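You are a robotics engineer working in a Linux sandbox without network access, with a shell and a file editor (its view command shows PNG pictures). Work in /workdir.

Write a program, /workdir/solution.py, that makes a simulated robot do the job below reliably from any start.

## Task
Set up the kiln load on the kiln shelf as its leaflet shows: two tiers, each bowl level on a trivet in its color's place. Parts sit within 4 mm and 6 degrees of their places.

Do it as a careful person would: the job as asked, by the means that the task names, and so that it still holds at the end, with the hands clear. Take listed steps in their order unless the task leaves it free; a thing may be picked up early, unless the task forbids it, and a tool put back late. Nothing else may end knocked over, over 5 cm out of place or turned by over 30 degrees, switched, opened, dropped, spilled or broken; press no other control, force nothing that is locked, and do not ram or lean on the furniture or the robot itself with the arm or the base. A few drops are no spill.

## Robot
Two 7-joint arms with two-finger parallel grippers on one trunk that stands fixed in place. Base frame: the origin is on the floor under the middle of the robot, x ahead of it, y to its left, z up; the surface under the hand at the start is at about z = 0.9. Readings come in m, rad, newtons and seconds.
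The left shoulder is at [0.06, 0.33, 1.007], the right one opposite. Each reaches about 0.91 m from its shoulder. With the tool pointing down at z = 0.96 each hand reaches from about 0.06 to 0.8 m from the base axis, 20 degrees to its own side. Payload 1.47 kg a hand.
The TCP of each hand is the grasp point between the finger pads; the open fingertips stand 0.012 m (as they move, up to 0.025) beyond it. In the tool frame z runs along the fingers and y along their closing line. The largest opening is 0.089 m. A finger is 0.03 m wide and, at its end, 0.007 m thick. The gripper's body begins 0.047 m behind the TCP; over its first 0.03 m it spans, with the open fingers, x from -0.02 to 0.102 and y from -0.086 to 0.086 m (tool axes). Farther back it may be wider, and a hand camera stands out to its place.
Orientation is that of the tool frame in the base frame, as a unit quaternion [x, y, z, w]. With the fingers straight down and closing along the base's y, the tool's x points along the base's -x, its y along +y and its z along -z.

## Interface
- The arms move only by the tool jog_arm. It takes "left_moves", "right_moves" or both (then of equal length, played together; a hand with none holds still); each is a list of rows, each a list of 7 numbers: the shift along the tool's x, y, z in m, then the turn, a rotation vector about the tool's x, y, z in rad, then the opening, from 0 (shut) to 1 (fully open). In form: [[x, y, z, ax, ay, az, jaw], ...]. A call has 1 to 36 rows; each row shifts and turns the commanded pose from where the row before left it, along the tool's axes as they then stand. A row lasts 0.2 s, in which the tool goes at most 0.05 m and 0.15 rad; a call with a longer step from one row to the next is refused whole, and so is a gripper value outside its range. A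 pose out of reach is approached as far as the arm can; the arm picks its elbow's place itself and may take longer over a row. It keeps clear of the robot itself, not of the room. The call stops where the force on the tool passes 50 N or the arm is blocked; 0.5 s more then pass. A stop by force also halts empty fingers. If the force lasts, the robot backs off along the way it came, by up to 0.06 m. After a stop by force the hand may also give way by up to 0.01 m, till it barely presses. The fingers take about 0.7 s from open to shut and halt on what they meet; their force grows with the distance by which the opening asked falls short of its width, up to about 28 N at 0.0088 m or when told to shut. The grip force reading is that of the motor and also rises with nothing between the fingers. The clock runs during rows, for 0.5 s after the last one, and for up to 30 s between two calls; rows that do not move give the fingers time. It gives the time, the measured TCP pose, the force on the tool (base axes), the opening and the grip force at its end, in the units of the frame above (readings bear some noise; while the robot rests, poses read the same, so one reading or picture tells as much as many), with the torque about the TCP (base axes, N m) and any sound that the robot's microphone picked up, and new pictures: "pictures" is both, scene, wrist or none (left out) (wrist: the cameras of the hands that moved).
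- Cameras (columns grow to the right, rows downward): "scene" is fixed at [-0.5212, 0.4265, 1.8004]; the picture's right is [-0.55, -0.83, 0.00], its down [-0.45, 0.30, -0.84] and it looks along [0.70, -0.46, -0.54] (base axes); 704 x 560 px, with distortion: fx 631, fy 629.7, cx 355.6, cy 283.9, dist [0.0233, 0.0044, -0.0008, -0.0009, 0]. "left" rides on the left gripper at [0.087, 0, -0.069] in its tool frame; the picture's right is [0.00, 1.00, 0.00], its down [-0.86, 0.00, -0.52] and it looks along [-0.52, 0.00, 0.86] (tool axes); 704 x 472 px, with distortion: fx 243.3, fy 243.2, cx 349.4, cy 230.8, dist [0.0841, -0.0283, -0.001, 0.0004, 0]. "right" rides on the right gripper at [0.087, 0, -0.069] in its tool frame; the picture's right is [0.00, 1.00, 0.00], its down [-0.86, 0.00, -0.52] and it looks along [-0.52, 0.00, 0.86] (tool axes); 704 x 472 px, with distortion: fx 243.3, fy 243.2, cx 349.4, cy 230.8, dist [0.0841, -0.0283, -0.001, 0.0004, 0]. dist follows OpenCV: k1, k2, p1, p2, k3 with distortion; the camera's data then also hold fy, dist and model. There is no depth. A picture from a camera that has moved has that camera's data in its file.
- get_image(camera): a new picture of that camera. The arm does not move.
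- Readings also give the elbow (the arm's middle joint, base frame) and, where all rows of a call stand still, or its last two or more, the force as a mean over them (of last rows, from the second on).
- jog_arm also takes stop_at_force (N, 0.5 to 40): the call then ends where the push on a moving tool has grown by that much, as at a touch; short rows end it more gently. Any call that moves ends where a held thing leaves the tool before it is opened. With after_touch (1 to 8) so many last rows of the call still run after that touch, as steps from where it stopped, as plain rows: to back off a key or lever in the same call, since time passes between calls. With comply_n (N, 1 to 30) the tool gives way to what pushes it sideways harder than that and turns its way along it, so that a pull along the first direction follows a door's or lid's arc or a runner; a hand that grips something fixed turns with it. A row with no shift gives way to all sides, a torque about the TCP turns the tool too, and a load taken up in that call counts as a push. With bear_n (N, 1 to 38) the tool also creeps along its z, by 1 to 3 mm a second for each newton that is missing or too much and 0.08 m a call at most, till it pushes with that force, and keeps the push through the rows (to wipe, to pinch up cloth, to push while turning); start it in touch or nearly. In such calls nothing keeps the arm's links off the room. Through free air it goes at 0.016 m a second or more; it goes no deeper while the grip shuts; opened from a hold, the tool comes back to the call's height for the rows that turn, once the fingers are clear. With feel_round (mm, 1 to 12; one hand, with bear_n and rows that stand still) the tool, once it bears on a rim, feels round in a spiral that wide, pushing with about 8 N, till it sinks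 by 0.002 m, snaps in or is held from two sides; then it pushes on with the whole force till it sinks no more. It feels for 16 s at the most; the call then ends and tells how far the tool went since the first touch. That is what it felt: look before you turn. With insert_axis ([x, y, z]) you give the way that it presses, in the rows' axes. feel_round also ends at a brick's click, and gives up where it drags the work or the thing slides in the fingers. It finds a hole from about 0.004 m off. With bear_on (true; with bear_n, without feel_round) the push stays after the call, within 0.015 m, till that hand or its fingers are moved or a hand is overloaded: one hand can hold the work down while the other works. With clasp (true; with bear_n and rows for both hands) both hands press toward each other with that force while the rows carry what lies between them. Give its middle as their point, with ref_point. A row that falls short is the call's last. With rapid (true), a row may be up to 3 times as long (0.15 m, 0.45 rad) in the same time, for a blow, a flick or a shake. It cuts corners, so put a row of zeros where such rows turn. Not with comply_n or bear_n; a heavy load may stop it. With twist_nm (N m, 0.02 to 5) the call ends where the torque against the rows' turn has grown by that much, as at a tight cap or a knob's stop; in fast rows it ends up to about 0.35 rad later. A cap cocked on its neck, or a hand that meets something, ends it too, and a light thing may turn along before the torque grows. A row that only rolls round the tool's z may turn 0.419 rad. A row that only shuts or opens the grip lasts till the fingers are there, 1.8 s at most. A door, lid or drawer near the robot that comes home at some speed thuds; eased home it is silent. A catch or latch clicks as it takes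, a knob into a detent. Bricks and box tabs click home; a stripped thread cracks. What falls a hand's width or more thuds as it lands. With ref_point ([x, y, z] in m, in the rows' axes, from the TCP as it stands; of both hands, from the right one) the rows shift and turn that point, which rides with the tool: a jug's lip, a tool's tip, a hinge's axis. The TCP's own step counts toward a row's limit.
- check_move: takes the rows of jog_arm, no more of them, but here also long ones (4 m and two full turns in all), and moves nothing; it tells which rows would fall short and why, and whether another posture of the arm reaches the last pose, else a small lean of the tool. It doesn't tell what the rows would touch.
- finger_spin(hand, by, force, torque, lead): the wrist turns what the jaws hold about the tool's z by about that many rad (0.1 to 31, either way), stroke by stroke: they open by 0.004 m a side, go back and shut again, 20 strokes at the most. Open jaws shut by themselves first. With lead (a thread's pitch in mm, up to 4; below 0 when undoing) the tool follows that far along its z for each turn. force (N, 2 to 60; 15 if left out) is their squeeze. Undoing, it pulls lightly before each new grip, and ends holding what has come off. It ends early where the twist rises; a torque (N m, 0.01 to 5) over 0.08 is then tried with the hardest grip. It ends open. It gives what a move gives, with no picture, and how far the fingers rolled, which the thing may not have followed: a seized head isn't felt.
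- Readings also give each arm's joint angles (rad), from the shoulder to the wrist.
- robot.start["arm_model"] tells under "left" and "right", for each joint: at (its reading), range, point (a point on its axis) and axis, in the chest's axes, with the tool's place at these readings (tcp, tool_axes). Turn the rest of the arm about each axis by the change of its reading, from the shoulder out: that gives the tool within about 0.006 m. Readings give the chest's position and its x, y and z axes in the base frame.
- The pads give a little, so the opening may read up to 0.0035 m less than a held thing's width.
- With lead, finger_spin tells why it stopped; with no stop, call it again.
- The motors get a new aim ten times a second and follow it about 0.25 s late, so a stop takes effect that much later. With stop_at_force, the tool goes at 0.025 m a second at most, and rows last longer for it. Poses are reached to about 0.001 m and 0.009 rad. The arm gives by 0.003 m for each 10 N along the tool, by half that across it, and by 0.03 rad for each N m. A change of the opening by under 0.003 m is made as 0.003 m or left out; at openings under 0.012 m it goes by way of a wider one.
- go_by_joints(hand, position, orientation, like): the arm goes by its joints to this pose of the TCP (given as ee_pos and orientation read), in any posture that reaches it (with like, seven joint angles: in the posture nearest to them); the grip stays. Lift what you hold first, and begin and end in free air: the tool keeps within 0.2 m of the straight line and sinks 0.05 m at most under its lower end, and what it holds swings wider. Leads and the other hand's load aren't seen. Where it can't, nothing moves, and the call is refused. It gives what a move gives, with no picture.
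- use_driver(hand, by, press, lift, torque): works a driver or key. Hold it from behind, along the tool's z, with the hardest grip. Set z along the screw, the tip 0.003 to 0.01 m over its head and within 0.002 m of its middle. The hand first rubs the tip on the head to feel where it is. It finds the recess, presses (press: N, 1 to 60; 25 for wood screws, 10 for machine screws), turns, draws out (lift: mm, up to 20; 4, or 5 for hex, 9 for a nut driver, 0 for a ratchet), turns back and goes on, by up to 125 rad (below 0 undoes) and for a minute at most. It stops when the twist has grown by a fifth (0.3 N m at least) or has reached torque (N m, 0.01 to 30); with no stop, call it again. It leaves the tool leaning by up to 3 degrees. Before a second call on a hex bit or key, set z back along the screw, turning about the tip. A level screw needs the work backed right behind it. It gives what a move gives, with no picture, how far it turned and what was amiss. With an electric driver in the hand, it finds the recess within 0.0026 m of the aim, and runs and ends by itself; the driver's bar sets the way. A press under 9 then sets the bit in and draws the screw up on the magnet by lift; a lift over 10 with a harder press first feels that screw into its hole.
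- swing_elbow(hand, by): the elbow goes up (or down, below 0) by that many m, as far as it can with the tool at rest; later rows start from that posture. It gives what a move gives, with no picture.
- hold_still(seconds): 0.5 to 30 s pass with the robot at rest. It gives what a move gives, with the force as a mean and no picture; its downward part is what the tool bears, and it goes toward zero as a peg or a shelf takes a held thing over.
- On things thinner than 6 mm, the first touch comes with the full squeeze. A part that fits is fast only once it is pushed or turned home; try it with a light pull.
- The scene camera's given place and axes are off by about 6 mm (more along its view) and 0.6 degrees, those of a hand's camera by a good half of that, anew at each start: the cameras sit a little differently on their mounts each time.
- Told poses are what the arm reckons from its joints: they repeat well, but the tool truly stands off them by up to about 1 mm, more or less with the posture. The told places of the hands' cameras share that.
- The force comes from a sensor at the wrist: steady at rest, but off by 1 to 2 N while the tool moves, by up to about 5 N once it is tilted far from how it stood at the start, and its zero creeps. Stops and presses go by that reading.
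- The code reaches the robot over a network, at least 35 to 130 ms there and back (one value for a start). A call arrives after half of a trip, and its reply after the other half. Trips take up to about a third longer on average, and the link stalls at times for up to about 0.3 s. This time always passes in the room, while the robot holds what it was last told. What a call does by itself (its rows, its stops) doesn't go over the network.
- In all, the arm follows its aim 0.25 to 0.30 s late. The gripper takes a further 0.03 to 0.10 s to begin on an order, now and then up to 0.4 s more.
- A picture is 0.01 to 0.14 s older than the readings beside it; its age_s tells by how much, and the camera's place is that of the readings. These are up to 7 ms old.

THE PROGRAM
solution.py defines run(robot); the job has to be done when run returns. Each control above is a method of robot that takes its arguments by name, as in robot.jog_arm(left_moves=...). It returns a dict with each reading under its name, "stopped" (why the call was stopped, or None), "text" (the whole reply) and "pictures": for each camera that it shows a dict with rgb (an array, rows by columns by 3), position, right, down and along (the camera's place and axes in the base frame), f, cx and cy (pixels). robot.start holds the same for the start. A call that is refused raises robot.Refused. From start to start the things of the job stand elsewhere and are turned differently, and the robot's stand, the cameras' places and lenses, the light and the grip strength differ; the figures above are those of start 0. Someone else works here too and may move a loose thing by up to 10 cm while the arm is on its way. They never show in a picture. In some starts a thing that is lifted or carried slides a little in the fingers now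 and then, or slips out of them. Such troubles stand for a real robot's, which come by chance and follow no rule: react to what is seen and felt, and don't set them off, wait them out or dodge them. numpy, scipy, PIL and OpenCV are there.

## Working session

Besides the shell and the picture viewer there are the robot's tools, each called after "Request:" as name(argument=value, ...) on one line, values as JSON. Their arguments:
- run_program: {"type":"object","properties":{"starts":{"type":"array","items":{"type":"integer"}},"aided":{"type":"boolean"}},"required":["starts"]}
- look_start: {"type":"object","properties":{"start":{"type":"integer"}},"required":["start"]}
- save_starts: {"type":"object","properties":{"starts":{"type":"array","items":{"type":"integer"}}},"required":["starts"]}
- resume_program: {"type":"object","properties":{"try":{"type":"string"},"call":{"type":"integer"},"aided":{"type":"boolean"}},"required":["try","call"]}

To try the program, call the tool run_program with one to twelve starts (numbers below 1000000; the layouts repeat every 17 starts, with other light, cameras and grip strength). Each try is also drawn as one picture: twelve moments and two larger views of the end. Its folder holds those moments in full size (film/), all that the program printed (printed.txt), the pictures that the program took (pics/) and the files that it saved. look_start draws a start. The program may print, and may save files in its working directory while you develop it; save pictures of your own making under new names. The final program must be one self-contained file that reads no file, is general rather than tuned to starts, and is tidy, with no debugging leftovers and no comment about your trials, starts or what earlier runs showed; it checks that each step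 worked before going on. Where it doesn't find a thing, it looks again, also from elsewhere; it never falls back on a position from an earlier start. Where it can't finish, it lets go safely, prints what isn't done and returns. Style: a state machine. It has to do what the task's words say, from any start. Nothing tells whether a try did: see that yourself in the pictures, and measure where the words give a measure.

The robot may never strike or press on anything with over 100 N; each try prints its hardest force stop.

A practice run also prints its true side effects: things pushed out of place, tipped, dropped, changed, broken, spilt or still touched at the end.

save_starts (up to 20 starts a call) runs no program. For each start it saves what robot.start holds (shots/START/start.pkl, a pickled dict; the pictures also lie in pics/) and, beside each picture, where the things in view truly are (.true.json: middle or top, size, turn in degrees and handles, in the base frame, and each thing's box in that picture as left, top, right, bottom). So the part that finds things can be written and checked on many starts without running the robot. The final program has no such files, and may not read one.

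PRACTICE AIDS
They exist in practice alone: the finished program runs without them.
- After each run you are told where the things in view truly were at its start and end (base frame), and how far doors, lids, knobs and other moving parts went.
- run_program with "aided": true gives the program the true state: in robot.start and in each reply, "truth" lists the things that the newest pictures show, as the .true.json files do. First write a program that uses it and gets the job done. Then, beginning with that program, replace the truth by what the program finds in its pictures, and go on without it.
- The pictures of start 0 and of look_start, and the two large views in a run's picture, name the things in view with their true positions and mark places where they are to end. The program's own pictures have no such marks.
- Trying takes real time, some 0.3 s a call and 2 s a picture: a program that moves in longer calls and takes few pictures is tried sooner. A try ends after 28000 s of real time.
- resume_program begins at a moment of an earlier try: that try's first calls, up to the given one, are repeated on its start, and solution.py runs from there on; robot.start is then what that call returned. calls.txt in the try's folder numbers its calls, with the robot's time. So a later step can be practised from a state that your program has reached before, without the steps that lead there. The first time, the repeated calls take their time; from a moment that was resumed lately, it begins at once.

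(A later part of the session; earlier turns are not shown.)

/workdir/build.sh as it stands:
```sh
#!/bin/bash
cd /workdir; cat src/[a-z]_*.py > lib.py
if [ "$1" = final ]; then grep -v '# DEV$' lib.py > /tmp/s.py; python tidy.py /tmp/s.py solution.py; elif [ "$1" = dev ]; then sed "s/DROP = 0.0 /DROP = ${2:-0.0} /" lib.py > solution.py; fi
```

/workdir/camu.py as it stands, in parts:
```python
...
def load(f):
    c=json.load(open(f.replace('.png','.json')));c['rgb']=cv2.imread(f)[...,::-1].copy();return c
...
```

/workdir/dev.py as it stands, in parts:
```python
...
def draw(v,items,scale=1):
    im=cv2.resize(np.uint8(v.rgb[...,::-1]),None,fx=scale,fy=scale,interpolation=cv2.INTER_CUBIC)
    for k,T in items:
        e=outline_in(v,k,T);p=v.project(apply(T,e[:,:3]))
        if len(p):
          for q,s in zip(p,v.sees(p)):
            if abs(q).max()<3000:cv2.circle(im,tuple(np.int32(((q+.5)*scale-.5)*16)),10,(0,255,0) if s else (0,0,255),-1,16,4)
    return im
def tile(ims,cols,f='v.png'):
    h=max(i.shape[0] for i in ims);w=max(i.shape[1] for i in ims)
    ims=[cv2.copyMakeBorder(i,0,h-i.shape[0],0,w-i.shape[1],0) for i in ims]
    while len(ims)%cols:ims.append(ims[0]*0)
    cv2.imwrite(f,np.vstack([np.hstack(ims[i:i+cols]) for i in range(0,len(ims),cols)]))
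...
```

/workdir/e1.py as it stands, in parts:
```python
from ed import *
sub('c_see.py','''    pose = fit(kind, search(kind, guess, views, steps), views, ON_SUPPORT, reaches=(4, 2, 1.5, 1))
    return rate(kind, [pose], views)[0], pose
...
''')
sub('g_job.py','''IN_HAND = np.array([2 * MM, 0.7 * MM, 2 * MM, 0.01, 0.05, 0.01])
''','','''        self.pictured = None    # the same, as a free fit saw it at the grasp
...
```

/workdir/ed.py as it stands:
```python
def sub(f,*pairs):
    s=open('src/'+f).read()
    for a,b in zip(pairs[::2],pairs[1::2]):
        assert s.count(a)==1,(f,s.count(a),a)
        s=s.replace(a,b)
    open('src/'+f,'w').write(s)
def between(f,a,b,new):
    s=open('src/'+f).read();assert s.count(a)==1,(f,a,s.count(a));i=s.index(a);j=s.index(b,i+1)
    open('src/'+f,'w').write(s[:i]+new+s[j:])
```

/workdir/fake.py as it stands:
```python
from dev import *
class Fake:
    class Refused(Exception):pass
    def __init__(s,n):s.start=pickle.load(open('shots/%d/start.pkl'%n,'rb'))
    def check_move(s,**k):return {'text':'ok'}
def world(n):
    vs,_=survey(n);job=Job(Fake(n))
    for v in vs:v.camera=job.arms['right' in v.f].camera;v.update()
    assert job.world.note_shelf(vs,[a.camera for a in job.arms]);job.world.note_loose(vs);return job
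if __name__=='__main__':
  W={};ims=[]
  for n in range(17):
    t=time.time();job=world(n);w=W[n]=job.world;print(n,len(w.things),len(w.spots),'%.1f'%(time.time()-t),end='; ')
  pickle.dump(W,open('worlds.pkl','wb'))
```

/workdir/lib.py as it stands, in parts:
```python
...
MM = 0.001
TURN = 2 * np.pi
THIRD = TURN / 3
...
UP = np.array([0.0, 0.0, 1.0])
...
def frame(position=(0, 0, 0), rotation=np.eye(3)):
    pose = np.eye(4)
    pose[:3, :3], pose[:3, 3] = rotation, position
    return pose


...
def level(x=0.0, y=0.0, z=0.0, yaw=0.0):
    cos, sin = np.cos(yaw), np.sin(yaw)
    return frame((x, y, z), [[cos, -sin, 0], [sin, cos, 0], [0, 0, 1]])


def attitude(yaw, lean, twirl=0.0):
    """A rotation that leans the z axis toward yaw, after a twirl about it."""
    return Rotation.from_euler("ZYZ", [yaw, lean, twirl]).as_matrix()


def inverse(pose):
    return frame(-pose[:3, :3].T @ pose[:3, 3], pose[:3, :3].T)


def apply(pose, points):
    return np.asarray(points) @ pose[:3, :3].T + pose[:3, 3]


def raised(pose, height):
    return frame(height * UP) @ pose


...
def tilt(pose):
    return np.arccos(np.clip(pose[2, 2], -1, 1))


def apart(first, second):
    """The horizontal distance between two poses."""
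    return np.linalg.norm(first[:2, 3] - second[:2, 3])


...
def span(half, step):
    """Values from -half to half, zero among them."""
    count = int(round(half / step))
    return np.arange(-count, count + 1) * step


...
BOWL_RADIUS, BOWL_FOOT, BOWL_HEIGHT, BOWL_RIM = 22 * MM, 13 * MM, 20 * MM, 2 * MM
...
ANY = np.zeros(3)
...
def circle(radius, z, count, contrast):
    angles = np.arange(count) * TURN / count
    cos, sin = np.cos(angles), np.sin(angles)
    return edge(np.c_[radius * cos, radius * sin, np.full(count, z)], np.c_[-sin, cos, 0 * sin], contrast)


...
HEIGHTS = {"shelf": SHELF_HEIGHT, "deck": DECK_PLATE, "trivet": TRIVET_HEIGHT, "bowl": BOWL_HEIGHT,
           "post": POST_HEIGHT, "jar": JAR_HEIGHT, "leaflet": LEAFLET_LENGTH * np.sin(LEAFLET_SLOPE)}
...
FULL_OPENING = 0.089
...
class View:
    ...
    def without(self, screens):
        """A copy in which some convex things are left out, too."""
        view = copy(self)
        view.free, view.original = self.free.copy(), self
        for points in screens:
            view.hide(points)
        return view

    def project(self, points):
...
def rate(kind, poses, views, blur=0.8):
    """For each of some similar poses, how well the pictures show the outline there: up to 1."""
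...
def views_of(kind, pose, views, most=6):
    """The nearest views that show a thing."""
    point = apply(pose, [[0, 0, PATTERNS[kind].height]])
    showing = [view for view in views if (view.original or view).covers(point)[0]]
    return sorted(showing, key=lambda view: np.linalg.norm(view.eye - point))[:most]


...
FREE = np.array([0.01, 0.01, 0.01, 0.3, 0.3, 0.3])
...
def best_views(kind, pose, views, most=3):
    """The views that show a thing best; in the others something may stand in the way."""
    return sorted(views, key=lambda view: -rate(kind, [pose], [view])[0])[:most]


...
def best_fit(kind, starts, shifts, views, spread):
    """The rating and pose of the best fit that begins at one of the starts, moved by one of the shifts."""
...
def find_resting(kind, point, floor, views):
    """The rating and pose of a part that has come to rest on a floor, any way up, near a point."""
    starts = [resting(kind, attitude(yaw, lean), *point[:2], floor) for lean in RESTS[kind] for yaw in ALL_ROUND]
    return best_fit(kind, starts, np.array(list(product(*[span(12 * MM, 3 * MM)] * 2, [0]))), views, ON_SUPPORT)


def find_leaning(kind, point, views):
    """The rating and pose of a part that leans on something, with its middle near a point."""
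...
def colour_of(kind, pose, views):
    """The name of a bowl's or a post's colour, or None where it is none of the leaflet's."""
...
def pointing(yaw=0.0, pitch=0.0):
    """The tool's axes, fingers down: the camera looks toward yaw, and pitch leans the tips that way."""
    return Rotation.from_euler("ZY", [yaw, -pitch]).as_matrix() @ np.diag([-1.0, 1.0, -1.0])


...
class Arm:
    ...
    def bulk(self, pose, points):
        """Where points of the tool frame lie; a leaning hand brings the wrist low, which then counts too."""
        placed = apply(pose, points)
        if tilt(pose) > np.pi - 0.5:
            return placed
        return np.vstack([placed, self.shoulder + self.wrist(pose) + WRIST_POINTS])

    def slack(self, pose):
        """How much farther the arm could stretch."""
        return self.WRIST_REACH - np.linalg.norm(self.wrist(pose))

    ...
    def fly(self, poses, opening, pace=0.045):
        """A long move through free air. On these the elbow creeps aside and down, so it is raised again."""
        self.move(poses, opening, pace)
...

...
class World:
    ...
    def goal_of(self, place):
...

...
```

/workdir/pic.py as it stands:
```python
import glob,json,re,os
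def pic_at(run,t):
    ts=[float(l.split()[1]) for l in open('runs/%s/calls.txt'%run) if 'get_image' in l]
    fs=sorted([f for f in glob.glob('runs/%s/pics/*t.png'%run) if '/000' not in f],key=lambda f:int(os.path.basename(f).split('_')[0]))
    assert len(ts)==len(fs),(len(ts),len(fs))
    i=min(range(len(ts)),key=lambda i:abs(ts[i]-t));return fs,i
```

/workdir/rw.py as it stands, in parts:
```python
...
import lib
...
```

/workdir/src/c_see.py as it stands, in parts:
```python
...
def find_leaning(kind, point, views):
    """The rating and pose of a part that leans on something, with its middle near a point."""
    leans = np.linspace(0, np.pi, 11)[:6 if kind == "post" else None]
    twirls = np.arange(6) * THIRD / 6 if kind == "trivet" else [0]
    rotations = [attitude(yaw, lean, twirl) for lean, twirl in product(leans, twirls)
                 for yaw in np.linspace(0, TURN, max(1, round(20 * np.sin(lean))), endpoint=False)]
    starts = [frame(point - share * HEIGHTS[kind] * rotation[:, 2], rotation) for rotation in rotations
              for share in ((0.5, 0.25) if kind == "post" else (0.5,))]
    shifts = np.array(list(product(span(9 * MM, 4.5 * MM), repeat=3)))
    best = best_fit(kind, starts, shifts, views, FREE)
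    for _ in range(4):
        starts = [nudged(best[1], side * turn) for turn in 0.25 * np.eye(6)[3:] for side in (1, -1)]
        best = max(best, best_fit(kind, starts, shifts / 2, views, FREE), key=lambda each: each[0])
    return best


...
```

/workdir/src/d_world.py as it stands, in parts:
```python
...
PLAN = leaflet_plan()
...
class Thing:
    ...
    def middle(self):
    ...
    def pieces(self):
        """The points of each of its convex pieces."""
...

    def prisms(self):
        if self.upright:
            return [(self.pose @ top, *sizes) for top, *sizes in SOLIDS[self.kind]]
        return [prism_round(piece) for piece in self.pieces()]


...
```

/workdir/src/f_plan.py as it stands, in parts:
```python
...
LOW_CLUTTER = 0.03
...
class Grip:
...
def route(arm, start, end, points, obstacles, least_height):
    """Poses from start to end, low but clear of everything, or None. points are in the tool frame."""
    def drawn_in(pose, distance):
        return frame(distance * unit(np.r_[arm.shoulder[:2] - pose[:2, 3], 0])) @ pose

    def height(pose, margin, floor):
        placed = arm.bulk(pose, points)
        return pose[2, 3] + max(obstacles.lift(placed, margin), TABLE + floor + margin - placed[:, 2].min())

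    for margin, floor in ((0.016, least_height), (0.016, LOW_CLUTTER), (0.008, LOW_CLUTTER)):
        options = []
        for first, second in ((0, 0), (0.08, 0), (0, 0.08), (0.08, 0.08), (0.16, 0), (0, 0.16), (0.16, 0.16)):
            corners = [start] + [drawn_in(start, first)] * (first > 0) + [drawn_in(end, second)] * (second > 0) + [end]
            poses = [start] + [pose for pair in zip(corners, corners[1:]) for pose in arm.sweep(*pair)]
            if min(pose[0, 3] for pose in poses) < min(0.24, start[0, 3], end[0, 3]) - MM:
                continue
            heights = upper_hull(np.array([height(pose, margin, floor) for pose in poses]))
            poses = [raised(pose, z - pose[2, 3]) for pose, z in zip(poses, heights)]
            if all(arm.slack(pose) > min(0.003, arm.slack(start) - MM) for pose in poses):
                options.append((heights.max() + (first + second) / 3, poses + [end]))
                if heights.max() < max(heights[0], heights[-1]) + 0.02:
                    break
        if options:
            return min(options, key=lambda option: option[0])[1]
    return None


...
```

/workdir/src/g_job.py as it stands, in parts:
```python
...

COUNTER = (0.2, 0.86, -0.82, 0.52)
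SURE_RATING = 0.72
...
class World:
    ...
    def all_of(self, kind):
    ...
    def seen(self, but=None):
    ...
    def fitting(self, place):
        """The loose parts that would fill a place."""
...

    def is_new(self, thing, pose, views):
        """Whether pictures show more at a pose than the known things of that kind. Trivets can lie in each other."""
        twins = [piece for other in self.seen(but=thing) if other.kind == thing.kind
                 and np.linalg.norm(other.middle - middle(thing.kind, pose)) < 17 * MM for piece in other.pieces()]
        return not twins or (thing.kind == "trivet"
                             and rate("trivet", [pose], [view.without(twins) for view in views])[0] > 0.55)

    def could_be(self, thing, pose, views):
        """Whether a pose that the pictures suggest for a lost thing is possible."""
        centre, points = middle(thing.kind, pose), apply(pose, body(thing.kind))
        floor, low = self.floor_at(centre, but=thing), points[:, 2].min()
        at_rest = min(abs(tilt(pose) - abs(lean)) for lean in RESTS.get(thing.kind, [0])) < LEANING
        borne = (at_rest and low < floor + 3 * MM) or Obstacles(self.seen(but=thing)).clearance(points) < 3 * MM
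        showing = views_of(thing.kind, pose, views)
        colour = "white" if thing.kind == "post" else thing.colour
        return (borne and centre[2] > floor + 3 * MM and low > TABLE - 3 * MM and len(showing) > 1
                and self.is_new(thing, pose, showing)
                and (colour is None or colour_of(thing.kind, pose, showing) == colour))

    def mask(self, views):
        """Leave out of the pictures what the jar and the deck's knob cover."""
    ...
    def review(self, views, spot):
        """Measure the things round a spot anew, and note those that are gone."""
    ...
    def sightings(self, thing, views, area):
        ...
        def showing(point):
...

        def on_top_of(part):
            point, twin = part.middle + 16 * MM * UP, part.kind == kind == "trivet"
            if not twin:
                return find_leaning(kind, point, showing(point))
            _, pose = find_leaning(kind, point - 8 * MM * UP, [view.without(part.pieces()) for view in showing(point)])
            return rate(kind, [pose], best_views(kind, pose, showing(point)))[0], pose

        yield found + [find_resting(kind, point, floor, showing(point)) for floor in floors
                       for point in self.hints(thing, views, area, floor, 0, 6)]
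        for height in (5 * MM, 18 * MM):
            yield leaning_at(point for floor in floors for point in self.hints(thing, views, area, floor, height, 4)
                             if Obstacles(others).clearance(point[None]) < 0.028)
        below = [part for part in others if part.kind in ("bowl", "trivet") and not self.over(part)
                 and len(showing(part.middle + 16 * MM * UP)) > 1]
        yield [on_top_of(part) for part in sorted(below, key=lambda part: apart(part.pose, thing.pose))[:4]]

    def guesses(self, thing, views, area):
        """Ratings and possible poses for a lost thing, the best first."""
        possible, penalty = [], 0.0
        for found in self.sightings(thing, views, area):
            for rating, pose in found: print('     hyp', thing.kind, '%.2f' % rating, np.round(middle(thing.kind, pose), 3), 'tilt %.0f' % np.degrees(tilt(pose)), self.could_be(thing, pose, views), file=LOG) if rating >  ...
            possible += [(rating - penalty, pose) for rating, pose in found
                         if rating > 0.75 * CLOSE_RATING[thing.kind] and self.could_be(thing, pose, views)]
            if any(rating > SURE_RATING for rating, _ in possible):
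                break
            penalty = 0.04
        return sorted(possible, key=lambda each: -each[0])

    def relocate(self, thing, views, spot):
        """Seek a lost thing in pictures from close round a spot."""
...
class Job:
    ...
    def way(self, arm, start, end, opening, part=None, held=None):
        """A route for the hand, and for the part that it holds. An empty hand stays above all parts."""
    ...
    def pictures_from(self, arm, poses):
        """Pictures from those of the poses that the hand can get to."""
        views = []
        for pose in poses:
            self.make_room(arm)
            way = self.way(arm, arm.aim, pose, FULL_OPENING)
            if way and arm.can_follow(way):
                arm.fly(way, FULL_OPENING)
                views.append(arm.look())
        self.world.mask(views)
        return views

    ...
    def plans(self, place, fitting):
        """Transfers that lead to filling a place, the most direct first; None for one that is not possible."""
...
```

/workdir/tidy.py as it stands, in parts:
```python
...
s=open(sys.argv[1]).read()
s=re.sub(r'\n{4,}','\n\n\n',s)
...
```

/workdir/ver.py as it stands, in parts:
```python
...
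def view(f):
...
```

```bash
cd /workdir && grep -v -E "^     (free|hyp)|review|truth" runs/028_start16/log.txt | sed -n '/yellow bowl right/,$p' | tail -22 | cut -c1-170 | uniq -f1 | head -18; echo; sed -n '/forced/,/SEARCH/p' runs/028_start1/log.txt | awk '!s[$0]++' | grep -E "review|truth|found|\[ 0\.6[345]" | cut -c1-250 | head -12; python rw.py 028_start1 >/dev/null & python rw.py 028_start16 | grep -E "leaf|deck"; wait; python - <<'E'
from pic import *
import cv2,numpy as np,re
run='028_start1';t=[float(l.split()[0]) for l in open('runs/%s/log.txt'%run) if 'INSPECT' in l][0];print(t)
fs,i=pic_at(run,t);cv2.imwrite('v.png',np.hstack([cv2.resize(cv2.imread(f)[110:250,280:420],None,fx=2.2,fy=2.2) for f in fs[i-3:i+1]]))
E
```

```text
  225   touch [0.3 0.7 -0.4|0.2 -0.3 0.2] [-0.2, 0.4, 0.7] T<-1.1 1.1 0.0|-143.2 t0>
  228   base shelf 0.87 [-0.2 0.3 -0.0|0.0 0.0 0.2] T<-0.8 -0.4 0.0|-0.4 t0>
  228   check 0.81 [-1.2 0.2 -0.0|0.0 0.0 0.0] T<0.4 0.5 0.0|-143.4 t0>
  228 yellow bowl right cost 1.6 [ 0.775 -0.199] pitch -0.30 -0.30
  233   hover 0.09 [1.4 -4.7 -0.0|-0.0 -0.0 0.0] T[[0.852, -0.204, 0.91], 0]
  250 INSPECT [ 0.775 -0.199  0.91 ] right 4
  364 SEARCH
  409 INSPECT [ 0.8   -0.243  0.91 ] right 4
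   found bowl yellow 0.70 [ 0.85  -0.204  0.91 ] tilt 0 from [ 0.775 -0.199  0.91 ]
  409 yellow bowl right cost 4.9 [ 0.85  -0.204] pitch -0.45 -0.45
  446   hover 0.75 [-2.9 1.5 -0.0|0.0 0.0 0.0] T<1.0 -0.5 -0.0|-17.0 t0>
  450   shut 42.5 0.64 [-0.2 0.0 0.1|-0.3 0.2 -0.4] T<1.3 0.3 -0.0|-17.0 t0>
  450 STOP carry: there is no clear way
  450   recover [ 0.847 -0.206  0.933] 0.0425
  450 STOP carry: there is no clear way
  450   recover [ 0.847 -0.206  0.933] 0.0425
  450 STOP carry: there is no clear way
  450   recover [ 0.847 -0.206  0.933] 0.0425

  219   recover [ 0.638 -0.466  0.986] 0.0766
  236 INSPECT [ 0.637 -0.46   0.91 ] right 4
  236   truth [('bowl', [0.643, -0.493, 0.924], 63), ('bowl', [0.643, -0.487, 0.91], 0)]
   review bowl white 0.83 [0.0 0.1 0.0|0.0 -0.0 -0.0]  
   review bowl green 0.85 [-1.7 3.2 0.0|0.0 -0.0 -0.0]  
     hyp bowl 0.85 [ 0.643 -0.488  0.91 ] tilt 0 False
     hyp bowl 0.67 [ 0.643 -0.487  0.924] tilt 0 False
     hyp bowl 0.85 [ 0.644 -0.491  0.919] tilt 15 False
     hyp bowl 0.85 [ 0.645 -0.484  0.924] tilt 131 False
leaflet None [0.778 0.121 1.036]
deck None [ 0.637 -0.205  0.905]
236.0
```

View /workdir/v.png

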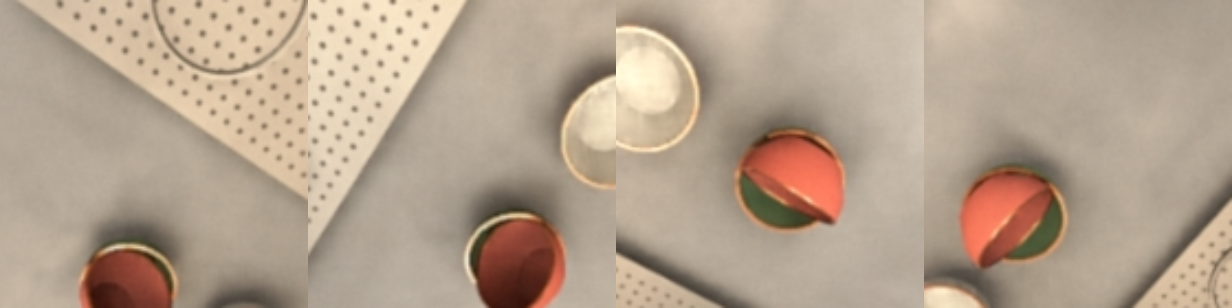

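```bash
cd /workdir && python - <<'E'
from ed import sub,between
sub('f_plan.py','''    def height(pose, margin, floor):
        placed = arm.bulk(pose, points)
''','''    def height(pose, margin, floor):
        """How high a pose has to be. At the limit of reach, with no floor, the way climbs aslant from its ends."""
        placed = arm.bulk(pose, points)
        floor = floor or min(LOW_CLUTTER, apart(pose, start), apart(pose, end))
''','(0.008, LOW_CLUTTER)):','(0.008, LOW_CLUTTER), (0.008, None)):')
sub('d_world.py','''    def prisms(self):
''','''    def outline_pieces(self):
        """Convex pieces that cover its outline, but not what lies in it."""
        if self.kind != "bowl":
            return self.pieces()
        rim = apply(self.pose, circle(BOWL_RADIUS - 0.5 * MM, BOWL_HEIGHT, 32, ANY)[:, :3])
        return [rim.take(range(first, first + 3), 0, mode="wrap") for first in range(0, 32, 2)]

    def prisms(self):
''')
between('g_job.py','    def is_new(self','    def could_be(self','''    def is_new(self, thing, pose, views):
        """Whether the pictures show more at a pose than the known things of that kind."""
        centre = middle(thing.kind, pose)
        known = [piece for other in self.seen(but=thing) if other.kind == thing.kind
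                 and np.linalg.norm(other.middle - centre) < 22 * MM for piece in other.outline_pieces()]
        return not known or rate(thing.kind, [pose], [view.without(known) for view in views])[0] > 0.55

''')
between('g_job.py','        def on_top_of(part):','        yield found + [find_resting(','''        def on_top_of(part):
            point = part.middle + 13 * MM * UP
            known = part.outline_pieces() if part.kind == kind else []
            _, pose = find_leaning(kind, point, [view.without(known) for view in showing(point)])
            return rate(kind, [pose], best_views(kind, pose, showing(point)))[0], pose

''')
sub('g_job.py','len(showing(part.middle + 16 * MM * UP))','len(showing(part.middle + 13 * MM * UP))','COUNTER = (0.2, 0.86,','COUNTER = (0.2, 0.92,')
E
./build.sh dev 0.4; python t50.py | grep -E "found|^\("; cat > t51.py <<'E'
from rw import *
from pic import *
from fake import Fake
lib.LOG=sys.stdout
ims=[]
for run,n,tt,col,spot,pl in (('028_start1',1,236,'red',(.637,-.46),4),('028_start16',16,250,'yellow',(.775,-.199),5)):
    w,cams=pickle.load(open('/tmp/w_%s.pkl'%run,'rb'));print(run)
    fs,i=pic_at(run,tt);vs=[load(f,cams) for f in fs[i-3:i+1]];w.mask(vs)
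    t=[b for b in w.all_of('bowl') if b.colour==col][0];t.lost=True;t.pose=level(*spot,.9)
    w.review(vs,t.middle);w.relocate(t,vs,t.middle)
    if t.lost:
        p=t.pose=level(.852,-.204,.9);print('truth rating',[round(rate('bowl',[p],[v])[0],2) for v in vs],len(views_of('bowl',p,vs)),colour_of('bowl',p,vs))
    else:
        job=Job(Fake(n));job.world=w;job.make_room=lambda a:0
        task=next(filter(None,job.plans(PLAN[pl],w.fitting(PLAN[pl]))),None);print('task',task and (task.cost,task.part.colour,task.goal[:3,3],tilt(task.goal)))
    for v in vs:
        c=np.clip(v.project(t.middle[None])[0].astype(int),50,(654,422))*2;ims.append(draw(v,[('bowl',t.pose)],2)[c[1]-100:c[1]+100,c[0]-100:c[0]+100])
tile(ims,4)
E
python t51.py | grep -E "start|found|task|truth|\[ 0.8[45]"| awk '!s[$0]++'
```

```text
   found trivet  0.75 [0.269 0.19  0.914] tilt 21 from [0.286 0.161 0.91 ]
(np.float64(7.916789239001911), False, None, array([0.3086, 0.0952, 0.9   ]))
028_start1
   found bowl red 0.75 [ 0.643 -0.488  0.921] tilt 0 from [ 0.637 -0.46   0.91 ]
task (np.float64(2.3259865522323273), 'red', array([ 0.5777, -0.075 ,  0.9189]), np.float64(0.0))
028_start16
truth rating [np.float64(0.0), np.float64(0.0), np.float64(0.61), np.float64(0.39)] 0 yellow
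```

View /workdir/v.png

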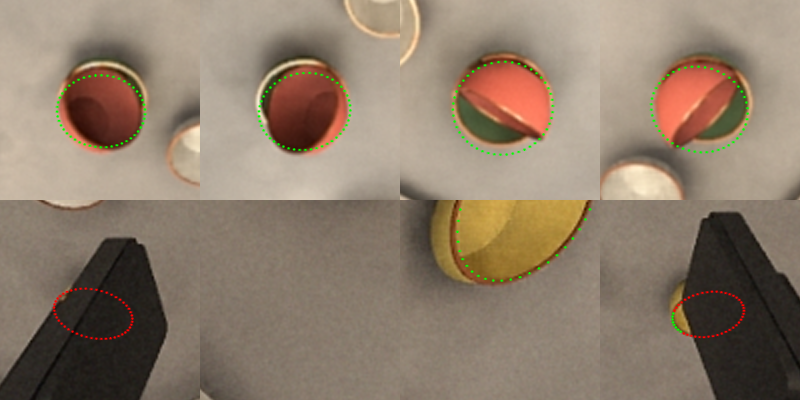

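```bash
cd /workdir && python - <<'E'
from ed import sub,between
sub('g_job.py','''        """Pictures from those of the poses that the hand can get to."""
        views = []
''','''        """Pictures from those of the poses that the hand can get to.

        In every other search the fingers are nearly shut, so that they hide other things.
        """
        views, opening = [], 0.014 if self.searches % 2 else FULL_OPENING
''','way = self.way(arm, arm.aim, pose, FULL_OPENING)','way = self.way(arm, arm.aim, pose, FULL_OPENING)','arm.fly(way, FULL_OPENING)','arm.fly(way, opening)')
E
./build.sh; cat > t52.py <<'E'
from rw import *
from pic import *
run='028_start1';w,cams=pickle.load(open('/tmp/w_%s.pkl'%run,'rb'))
fs,i=pic_at(run,236);vs=[load(f,cams) for f in fs[i-3:i+1]];w.mask(vs)
t,g=[[b for b in w.all_of('bowl') if b.colour==c][0] for c in ('red','green')];t.lost=True;w.review(vs,g.middle)
ms=[v.without(g.outline_pieces()) for v in vs];pt=g.middle+.013*UP
sh=np.array(list(product(span(9*MM,3*MM),repeat=3)))
for V in (vs,ms):
 for lean in np.arange(8)*.314:
  st=[frame(pt-.01*r[:,2],r) for r in [attitude(y,lean) for y in np.arange(20 if lean else 1)*.314]]
  r,p=best_fit('bowl',st,sh,V,FREE);print('%.0f'%np.degrees(lean),'-> tilt %.0f'%np.degrees(tilt(p)),middle('bowl',p),'best3 %.2f all %.2f masked %.2f'%(r,rate('bowl',[p],vs)[0],rate('bowl',[p],ms)[0]))
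 print()
E
python t52.py
```

```text
0 -> tilt 15 [ 0.6427 -0.4895  0.9162] best3 0.86 all 0.87 masked 0.70
18 -> tilt 20 [ 0.6433 -0.4915  0.9175] best3 0.88 all 0.88 masked 0.76
36 -> tilt 36 [ 0.6428 -0.4966  0.9145] best3 0.82 all 0.83 masked 0.79
54 -> tilt 62 [ 0.6425 -0.4939  0.9228] best3 0.89 all 0.90 masked 0.86
72 -> tilt 62 [ 0.6427 -0.4942  0.9224] best3 0.90 all 0.91 masked 0.86
90 -> tilt 92 [ 0.6432 -0.4829  0.9242] best3 0.81 all 0.78 masked 0.63
108 -> tilt 128 [ 0.6453 -0.4841  0.9243] best3 0.82 all 0.82 masked 0.61
126 -> tilt 131 [ 0.6443 -0.4836  0.9245] best3 0.85 all 0.84 masked 0.60

0 -> tilt 3 [ 0.643  -0.4871  0.9235] best3 0.63 all 0.67 masked 0.60
18 -> tilt 4 [ 0.6429 -0.4885  0.922 ] best3 0.66 all 0.70 masked 0.63
36 -> tilt 41 [ 0.6438 -0.4981  0.9153] best3 0.77 all 0.80 masked 0.79
54 -> tilt 63 [ 0.6424 -0.4949  0.9247] best3 0.84 all 0.90 masked 0.87
72 -> tilt 63 [ 0.6418 -0.495   0.9252] best3 0.86 all 0.87 masked 0.86
90 -> tilt 85 [ 0.6413 -0.484   0.9278] best3 0.70 all 0.69 masked 0.65
108 -> tilt 112 [ 0.6417 -0.4874  0.9208] best3 0.72 all 0.76 masked 0.69
126 -> tilt 132 [ 0.6381 -0.4897  0.9325] best3 0.73 all 0.74 masked 0.65
```

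```bash
cd /workdir && python - <<'E'
from ed import sub,between
between('c_see.py','    leans = np.linspace(0, np.pi, 11)','    for _ in range(4):','''    twirls = np.arange(6) * THIRD / 6 if kind == "trivet" else [0]
    shifts, fits = np.array(list(product(span(9 * MM, 4.5 * MM), repeat=3))), []
    for leans in np.array_split(np.linspace(0, np.pi, 11)[:6 if kind == "post" else None], 4):
        rotations = [attitude(yaw, lean, twirl) for lean, twirl in product(leans, twirls)
                     for yaw in np.linspace(0, TURN, max(1, round(20 * np.sin(lean))), endpoint=False)]
        starts = [frame(point - share * HEIGHTS[kind] * rotation[:, 2], rotation) for rotation in rotations
                  for share in ((0.5, 0.25) if kind == "post" else (0.5,))]
        fits.append(best_fit(kind, starts, shifts, views, FREE))
    best = max(fits, key=lambda each: each[0])
''')
E
./build.sh dev 0.4; python t50.py | grep -E "found|^\(" & python t47.py | grep -E "found|missing" & python t51.py | grep -E "start|found|task"; wait
```

```text
   found trivet  0.93 [0.386 0.09  0.911] tilt 0 from [0.449 0.021 0.91 ]
   found trivet  0.87 [0.426 0.07  0.91 ] tilt 0 from [0.4   0.112 0.91 ]
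missing []
028_start1
   found bowl red 0.75 [ 0.643 -0.488  0.921] tilt 0 from [ 0.637 -0.46   0.91 ]
task (np.float64(2.3259865522323273), 'red', array([ 0.5777, -0.075 ,  0.9189]), np.float64(0.0))
028_start16
   found trivet  0.75 [0.269 0.19  0.914] tilt 21 from [0.286 0.161 0.91 ]
(np.float64(7.901660109749868), False, None, array([0.3086, 0.0952, 0.9   ]))
```

```bash
cd /workdir && python - <<'E'
from ed import sub,between
between('g_job.py','    def is_new(self','    def could_be(self','''    def twins_at(self, thing, pose):
        """The known things of the same kind that a thing would lie in at a pose."""
        return [other for other in self.seen(but=thing) if other.kind == thing.kind
                and np.linalg.norm(other.middle - middle(thing.kind, pose)) < 22 * MM]

    def is_new(self, thing, pose, views):
        """Whether the pictures show more at a pose than the known things of that kind."""
        known = [piece for twin in self.twins_at(thing, pose) for piece in twin.outline_pieces()]
        return not known or rate(thing.kind, [pose], [view.without(known) for view in views])[0] > 0.55

''')
sub('g_job.py','if any(rating > SURE_RATING for rating, _ in possible):','if any(rating > SURE_RATING and not self.twins_at(thing, pose) for rating, pose in possible):')
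E
./build.sh dev 0.4; python t50.py | grep -E "found|^\(" & python t51.py | grep -E "start|found|task"; wait
```

```text
028_start1
   found bowl red 0.85 [ 0.642 -0.494  0.924] tilt 62 from [ 0.637 -0.46   0.91 ]
task (np.float64(7.658495080712193), 'red', array([ 0.5618, -0.4696,  0.9   ]), np.float64(0.0))
028_start16
   found trivet  0.75 [0.269 0.19  0.914] tilt 21 from [0.286 0.161 0.91 ]
(np.float64(7.901660109749868), False, None, array([0.3086, 0.0952, 0.9   ]))
```

Request:
run_program(starts=[1,16,10,13,0,7], aided=true)

```text
start 1: the program ran to its end; ended at 799 s after 504 calls; force stops 0; side effects: none; picture: runs/029_start1/film.png
truly, at the start (base frame, m): kiln shelf middle [0.543, -0.105, 0.907], turned -93.0 degrees; kiln post middle [0.679, -0.195, 0.927], turned -174.0 degrees; kiln post middle [0.406, -0.089, 0.927], turned 162.0 degrees; kiln post middle [0.423, 0.055, 0.927], turned -105.0 degrees; kiln post middle [0.569, 0.062, 0.927], turned -112.0 degrees; steel deck middle [0.638, -0.325, 0.92], turned -92.0 degrees; wing trivet middle [0.489, 0.033, 0.91], turned -122.0 degrees; red enamel bowl middle [0.656, -0.571, 0.91], turned 109.0 degrees; wing trivet middle [0.723, 0.185, 0.91], turned 32.0 degrees; yellow enamel bowl middle [0.713, -0.089, 0.91], turned 125.0 degrees; wing trivet middle [0.682, -0.003, 0.91], turned -110.0 degrees; green enamel bowl middle [0.645, -0.49, 0.91], turned 94.0 degrees; wing trivet middle [0.625, 0.084, 0.91], turned -164.0 degrees; blue enamel bowl middle [0.778, -0.33, 0.91], turned -58.0 degrees; wing trivet middle [0.421, 0.165, 0.91], turned 140.0 degrees; orange enamel bowl middle [0.798, -0.487, 0.91], turned -17.0 degrees
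truly, at the end (base frame, m): kiln shelf middle [0.543, -0.105, 0.907], turned -93.0 degrees; kiln post middle [0.474, -0.03, 0.936], turned -146.0 degrees; kiln post middle [0.612, -0.181, 0.936], turned 145.0 degrees; kiln post middle [0.618, -0.037, 0.936], turned -122.0 degrees; kiln post middle [0.468, -0.175, 0.936], turned -175.0 degrees; steel deck middle [0.544, -0.105, 0.975], turned -92.0 degrees; wing trivet middle [0.59, -0.103, 0.975], turned 27.0 degrees; yellow enamel bowl middle [0.574, -0.141, 0.929], turned 33.0 degrees; wing trivet middle [0.528, -0.063, 0.975], turned -92.0 degrees; wing trivet middle [0.515, -0.151, 0.975], turned 148.0 degrees; blue enamel bowl middle [0.508, -0.137, 0.929], turned 89.0 degrees; wing trivet middle [0.572, -0.145, 0.921], turned 147.0 degrees; orange enamel bowl middle [0.593, -0.107, 0.983], turned 26.0 degrees; purple enamel bowl middle [0.521, -0.062, 0.983], turned -125.0 degrees; white enamel bowl middle [0.519, -0.145, 0.983], turned -139.0 degrees; firing fork middle [0.47, -0.485, 0.911], turned -86.0 degrees
Trouble in CARRY: forced drop
Trouble in GRASP: the fingers shut to 4.0 mm
Trouble in CARRY: forced drop
The kiln load is set up.

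start 16: the program ran to its end; ended at 653 s after 411 calls; force stops 0; side effects: none; picture: runs/029_start16/film.png
truly, at the start (base frame, m): kiln shelf middle [0.463, -0.004, 0.907], turned 3.0 degrees; kiln post middle [0.619, 0.22, 0.927], turned 169.0 degrees; kiln post middle [0.74, 0.199, 0.927], turned 68.0 degrees; kiln post middle [0.713, 0.148, 0.927], turned 179.0 degrees; kiln post middle [0.536, 0.129, 0.927], turned -139.0 degrees; steel deck middle [0.637, -0.205, 0.92], turned -87.0 degrees; wing trivet middle [0.461, 0.138, 0.91], turned 178.0 degrees; red enamel bowl middle [0.723, -0.438, 0.91], turned -114.0 degrees; wing trivet middle [0.686, 0.081, 0.91], turned -17.0 degrees; yellow enamel bowl middle [0.775, -0.201, 0.91], turned 88.0 degrees; wing trivet middle [0.655, 0.156, 0.91], turned -13.0 degrees; green enamel bowl middle [0.581, -0.366, 0.91], turned 40.0 degrees; wing trivet middle [0.647, -0.001, 0.91], turned 13.0 degrees; blue enamel bowl middle [0.796, -0.473, 0.91], turned -102.0 degrees; wing trivet middle [0.438, 0.263, 0.91], turned -40.0 degrees; orange enamel bowl middle [0.655, -0.377, 0.91], turned -90.0 degrees
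truly, at the end (base frame, m): kiln shelf middle [0.463, -0.004, 0.907], turned 3.0 degrees; kiln post middle [0.531, 0.071, 0.936], turned 142.0 degrees; kiln post middle [0.538, -0.073, 0.936], turned 33.0 degrees; kiln post middle [0.395, -0.08, 0.936], turned 106.0 degrees; kiln post middle [0.388, 0.064, 0.936], turned -121.0 degrees; steel deck middle [0.462, -0.004, 0.975], turned 3.0 degrees; wing trivet middle [0.422, -0.024, 0.975], turned 3.0 degrees; wing trivet middle [0.503, -0.039, 0.921], turned -117.0 degrees; green enamel bowl middle [0.432, -0.039, 0.929], turned 88.0 degrees; blue enamel bowl middle [0.497, -0.036, 0.929], turned -174.0 degrees; wing trivet middle [0.437, -0.041, 0.921], turned -117.0 degrees; orange enamel bowl middle [0.459, 0.045, 0.983], turned -42.0 degrees; wing trivet middle [0.509, -0.029, 0.975], turned -117.0 degrees; purple enamel bowl middle [0.423, -0.03, 0.983], turned 78.0 degrees; wing trivet middle [0.456, 0.04, 0.975], turned 123.0 degrees; white enamel bowl middle [0.505, -0.026, 0.983], turned 27.0 degrees
The kiln load is set up.

start 10: the program ran to its end; ended at 922 s after 569 calls; force stops 0; side effects: none; picture: runs/029_start10/film.png
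truly, at the start (base frame, m): kiln shelf middle [0.543, -0.062, 0.907], turned 180.0 degrees; kiln post middle [0.541, 0.083, 0.927], turned 143.0 degrees; kiln post middle [0.449, 0.068, 0.927], turned 68.0 degrees; kiln post middle [0.677, 0.012, 0.927], turned -36.0 degrees; kiln post middle [0.663, 0.138, 0.927], turned 5.0 degrees; steel deck middle [0.604, -0.258, 0.92], turned -90.0 degrees; wing trivet middle [0.645, 0.197, 0.91], turned -96.0 degrees; red enamel bowl middle [0.698, -0.396, 0.91], turned -152.0 degrees; wing trivet middle [0.528, 0.14, 0.91], turned 77.0 degrees; yellow enamel bowl middle [0.75, -0.243, 0.91], turned 61.0 degrees; wing trivet middle [0.458, 0.125, 0.91], turned 83.0 degrees; green enamel bowl middle [0.727, -0.541, 0.91], turned -102.0 degrees; wing trivet middle [0.609, 0.112, 0.91], turned -10.0 degrees; blue enamel bowl middle [0.613, -0.49, 0.91], turned 160.0 degrees; wing trivet middle [0.39, 0.009, 0.91], turned -69.0 degrees; orange enamel bowl middle [0.376, -0.116, 0.91], turned 96.0 degrees
truly, at the end (base frame, m): kiln shelf middle [0.543, -0.062, 0.907], turned 180.0 degrees; kiln post middle [0.47, -0.134, 0.936], turned 129.0 degrees; kiln post middle [0.614, -0.135, 0.936], turned 53.0 degrees; kiln post middle [0.471, 0.01, 0.936], turned -54.0 degrees; kiln post middle [0.614, 0.01, 0.936], turned -9.0 degrees; steel deck middle [0.542, -0.063, 0.975], turned 180.0 degrees; red enamel bowl middle [0.575, -0.095, 0.929], turned -123.0 degrees; wing trivet middle [0.496, -0.034, 0.975], turned 60.0 degrees; yellow enamel bowl middle [0.51, -0.094, 0.929], turned 135.0 degrees; wing trivet middle [0.538, -0.108, 0.975], turned 59.0 degrees; wing trivet middle [0.581, -0.093, 0.921], turned -60.0 degrees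; orange enamel bowl middle [0.543, -0.11, 0.983], turned 50.0 degrees; wing trivet middle [0.51, -0.101, 0.921], turned 180.0 degrees; purple enamel bowl middle [0.585, -0.039, 0.983], turned 61.0 degrees; wing trivet middle [0.59, -0.035, 0.975], turned -60.0 degrees; white enamel bowl middle [0.502, -0.039, 0.983], turned -76.0 degrees
Trouble in CARRY: forced drop
Trouble in CARRY: stopped in row 6 (right hand): the held thing left the tool
Trouble in CARRY: forced drop
Trouble in CARRY: forced drop
The kiln load is set up.

start 13: the program ran to its end; ended at 726 s after 485 calls; force stops 0; side effects: none; picture: runs/029_start13/film.png
truly, at the start (base frame, m): kiln shelf middle [0.419, -0.1, 0.907], turned 173.0 degrees; kiln post middle [0.595, -0.05, 0.927], turned -57.0 degrees; kiln post middle [0.645, 0.139, 0.927], turned -55.0 degrees; kiln post middle [0.582, -0.171, 0.927], turned -141.0 degrees; kiln post middle [0.692, -0.247, 0.927], turned 150.0 degrees; steel deck middle [0.55, -0.31, 0.92], turned -90.0 degrees; wing trivet middle [0.587, 0.22, 0.91], turned -139.0 degrees; red enamel bowl middle [0.599, -0.56, 0.91], turned -30.0 degrees; wing trivet middle [0.419, 0.089, 0.91], turned 21.0 degrees; yellow enamel bowl middle [0.639, -0.458, 0.91], turned 59.0 degrees; wing trivet middle [0.485, 0.038, 0.91], turned -89.0 degrees; green enamel bowl middle [0.463, -0.479, 0.91], turned -74.0 degrees; wing trivet middle [0.565, 0.016, 0.91], turned -30.0 degrees; blue enamel bowl middle [0.69, -0.557, 0.91], turned 74.0 degrees; wing trivet middle [0.322, 0.129, 0.91], turned 4.0 degrees; orange enamel bowl middle [0.539, -0.446, 0.91], turned 56.0 degrees
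truly, at the end (base frame, m): kiln shelf middle [0.419, -0.1, 0.907], turned 173.0 degrees; kiln post middle [0.481, -0.181, 0.936], turned -64.0 degrees; kiln post middle [0.356, -0.019, 0.936], turned -123.0 degrees; kiln post middle [0.338, -0.162, 0.936], turned -133.0 degrees; kiln post middle [0.499, -0.037, 0.936], turned 173.0 degrees; steel deck middle [0.419, -0.101, 0.975], turned 173.0 degrees; wing trivet middle [0.413, -0.154, 0.975], turned 173.0 degrees; red enamel bowl middle [0.448, -0.137, 0.929], turned 23.0 degrees; wing trivet middle [0.395, -0.061, 0.921], turned -68.0 degrees; yellow enamel bowl middle [0.382, -0.128, 0.929], turned 98.0 degrees; green enamel bowl middle [0.457, -0.072, 0.929], turned -21.0 degrees; wing trivet middle [0.454, -0.134, 0.921], turned -67.0 degrees; blue enamel bowl middle [0.39, -0.063, 0.929], turned 142.0 degrees; wing trivet middle [0.461, -0.068, 0.921], turned -67.0 degrees; orange enamel bowl middle [0.412, -0.149, 0.983], turned 95.0 degrees; wing trivet middle [0.387, -0.069, 0.975], turned -67.0 degrees
Trouble in CARRY: forced drop
The kiln load is set up.

start 0: the program ran to its end; ended at 714 s after 474 calls; force stops 0; side effects: none; picture: runs/029_start0/film.png
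truly, at the start (base frame, m): kiln shelf middle [0.437, -0.004, 0.907], turned -82.0 degrees; kiln post middle [0.489, 0.204, 0.927], turned -161.0 degrees; kiln post middle [0.588, 0.08, 0.927], turned 141.0 degrees; kiln post middle [0.414, 0.172, 0.927], turned -120.0 degrees; kiln post middle [0.621, -0.261, 0.927], turned -113.0 degrees; steel deck middle [0.485, -0.217, 0.92], turned -92.0 degrees; wing trivet middle [0.258, 0.157, 0.91], turned 169.0 degrees; red enamel bowl middle [0.581, -0.422, 0.91], turned -158.0 degrees; wing trivet middle [0.269, 0.037, 0.91], turned 125.0 degrees; yellow enamel bowl middle [0.64, -0.202, 0.91], turned -71.0 degrees; wing trivet middle [0.569, 0.17, 0.91], turned -127.0 degrees; green enamel bowl middle [0.276, -0.057, 0.91], turned 48.0 degrees; wing trivet middle [0.569, 0.338, 0.91], turned -45.0 degrees; blue enamel bowl middle [0.647, -0.333, 0.91], turned -98.0 degrees; wing trivet middle [0.439, 0.437, 0.91], turned 26.0 degrees; orange enamel bowl middle [0.46, -0.409, 0.91], turned 145.0 degrees
truly, at the end (base frame, m): kiln shelf middle [0.437, -0.004, 0.907], turned -82.0 degrees; kiln post middle [0.519, -0.066, 0.936], turned 177.0 degrees; kiln post middle [0.377, -0.086, 0.936], turned 103.0 degrees; kiln post middle [0.356, 0.057, 0.936], turned -142.0 degrees; kiln post middle [0.498, 0.076, 0.936], turned -70.0 degrees; steel deck middle [0.437, -0.005, 0.975], turned -81.0 degrees; yellow enamel bowl middle [0.475, -0.033, 0.929], turned 12.0 degrees; wing trivet middle [0.405, 0.028, 0.975], turned 158.0 degrees; wing trivet middle [0.416, -0.041, 0.921], turned -82.0 degrees; blue enamel bowl middle [0.408, -0.042, 0.929], turned -75.0 degrees; wing trivet middle [0.426, -0.049, 0.975],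 turned -81.0 degrees; orange enamel bowl middle [0.485, 0.002, 0.983], turned -147.0 degrees; wing trivet middle [0.471, -0.029, 0.921], turned 38.0 degrees; purple enamel bowl middle [0.409, 0.033, 0.983], turned -67.0 degrees; wing trivet middle [0.483, -0.003, 0.975], turned 159.0 degrees; white enamel bowl middle [0.42, -0.048, 0.983], turned -44.0 degrees
Trouble in CARRY: forced drop
The kiln load is set up.

start 7: the program ran to its end; ended at 727 s after 498 calls; force stops 0; side effects: none; picture: runs/029_start7/film.png
truly, at the start (base frame, m): kiln shelf middle [0.515, -0.195, 0.907], turned -90.0 degrees; kiln post middle [0.646, -0.05, 0.927], turned -128.0 degrees; kiln post middle [0.636, 0.047, 0.927], turned 14.0 degrees; kiln post middle [0.66, -0.224, 0.927], turned 133.0 degrees; kiln post middle [0.498, -0.026, 0.927], turned 28.0 degrees; steel deck middle [0.597, -0.393, 0.92], turned -90.0 degrees; wing trivet middle [0.586, -0.014, 0.91], turned 10.0 degrees; red enamel bowl middle [0.54, -0.567, 0.91], turned -38.0 degrees; wing trivet middle [0.465, 0.198, 0.91], turned 23.0 degrees; yellow enamel bowl middle [0.739, -0.348, 0.91], turned -85.0 degrees; wing trivet middle [0.374, -0.222, 0.91], turned -174.0 degrees; green enamel bowl middle [0.732, -0.518, 0.91], turned 27.0 degrees; wing trivet middle [0.435, -0.05, 0.91], turned -107.0 degrees; blue enamel bowl middle [0.634, -0.66, 0.91], turned 175.0 degrees; wing trivet middle [0.412, 0.035, 0.91], turned -77.0 degrees; orange enamel bowl middle [0.528, -0.642, 0.91], turned 155.0 degrees
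truly, at the end (base frame, m): kiln shelf middle [0.515, -0.195, 0.907], turned -90.0 degrees; kiln post middle [0.443, -0.124, 0.936], turned -117.0 degrees; kiln post middle [0.443, -0.268, 0.936], turned -16.0 degrees; kiln post middle [0.588, -0.267, 0.936], turned -2.0 degrees; steel deck middle [0.515, -0.194, 0.975], turned -90.0 degrees; wing trivet middle [0.498, -0.234, 0.975], turned -90.0 degrees; yellow enamel bowl middle [0.549, -0.228, 0.929], turned -25.0 degrees; wing trivet middle [0.569, -0.195, 0.975], turned -89.0 degrees; blue enamel bowl middle [0.483, -0.227, 0.929], turned 114.0 degrees; orange enamel bowl middle [0.564, -0.195, 0.983], turned -160.0 degrees; purple enamel bowl middle [0.492, -0.152, 0.983], turned -46.0 degrees; wing trivet middle [0.489, -0.148, 0.975], turned 30.0 degrees; white enamel bowl middle [0.491, -0.235, 0.983], turned -142.0 degrees; firing fork middle [0.42, -0.585, 0.911], turned -86.0 degrees
Trouble in CARRY: forced drop
Trouble in CARRY: forced drop
Trouble in CARRY: forced drop
The kiln load is set up.
```

```bash
cd /workdir && cat > t53.py <<'E'
from rw import *
from fake import Fake
run='028_start16';w,cams=pickle.load(open('/tmp/w_%s.pkl'%run,'rb'))
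l=[x for x in open('runs/%s/elbow.txt'%run) if 449<float(x.split()[0])<451 and 'right' in x][-1];p=[float(x) for x in l.split()[2:5]];yaw,lean=[float(x) for x in l.split('|')[3].split()[:2]]
job=Job(Fake(16));job.world=w;arm=job.arms[1];tool=frame(p,pointing(yaw,-lean))
t=[b for b in w.all_of('bowl') if b.colour=='yellow'][0];t.pose=level(.852,-.204,.9);held=inverse(tool)@t.pose
goal=level(*w.goal_of(PLAN[5])[:3,3])
way=job.way(arm,tool,raised(goal@inverse(held),.025),.043,t,held)
print('slack',arm.slack(tool));print([(np.round((q@held)[:3,3],3).tolist(),round(arm.slack(q),3)) for q in way[:5]])
print('back',job.way(arm,tool,raised(tool,.025),.043,t,held) is not None)
E
python t53.py; ./build.sh final; wc -l solution.py; awk 'length>120' solution.py | wc -l; grep -n -i -E "truth|open\(|pickle|debug|\bdev\b|trial|RNG|LOG\b" solution.py | grep -v -i "np.log"; python -m pyflakes solution.py 2>&1 | head; cp solution.py final_candidate3.py; diff <(cat src_v2/[a-z]_*.py | grep -v '# DEV$') <(grep -v '# DEV$' lib.py) | grep -c '^>'
```

```text
slack 0.010802665514610177
[([0.852, -0.204, 0.908], np.float64(0.009)), ([0.828, -0.188, 0.937], np.float64(0.024)), ([0.804, -0.173, 0.938], np.float64(0.043)), ([0.78, -0.157, 0.938], np.float64(0.063)), ([0.756, -0.142, 0.939], np.float64(0.081))]
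back True
used once: ['carry', 'check', 'choose', 'finish', 'put_off', 'recover', 'set_down', 'survey']
2065 lines
2064 solution.py
0
python3.13: No module named pyflakes
130
```

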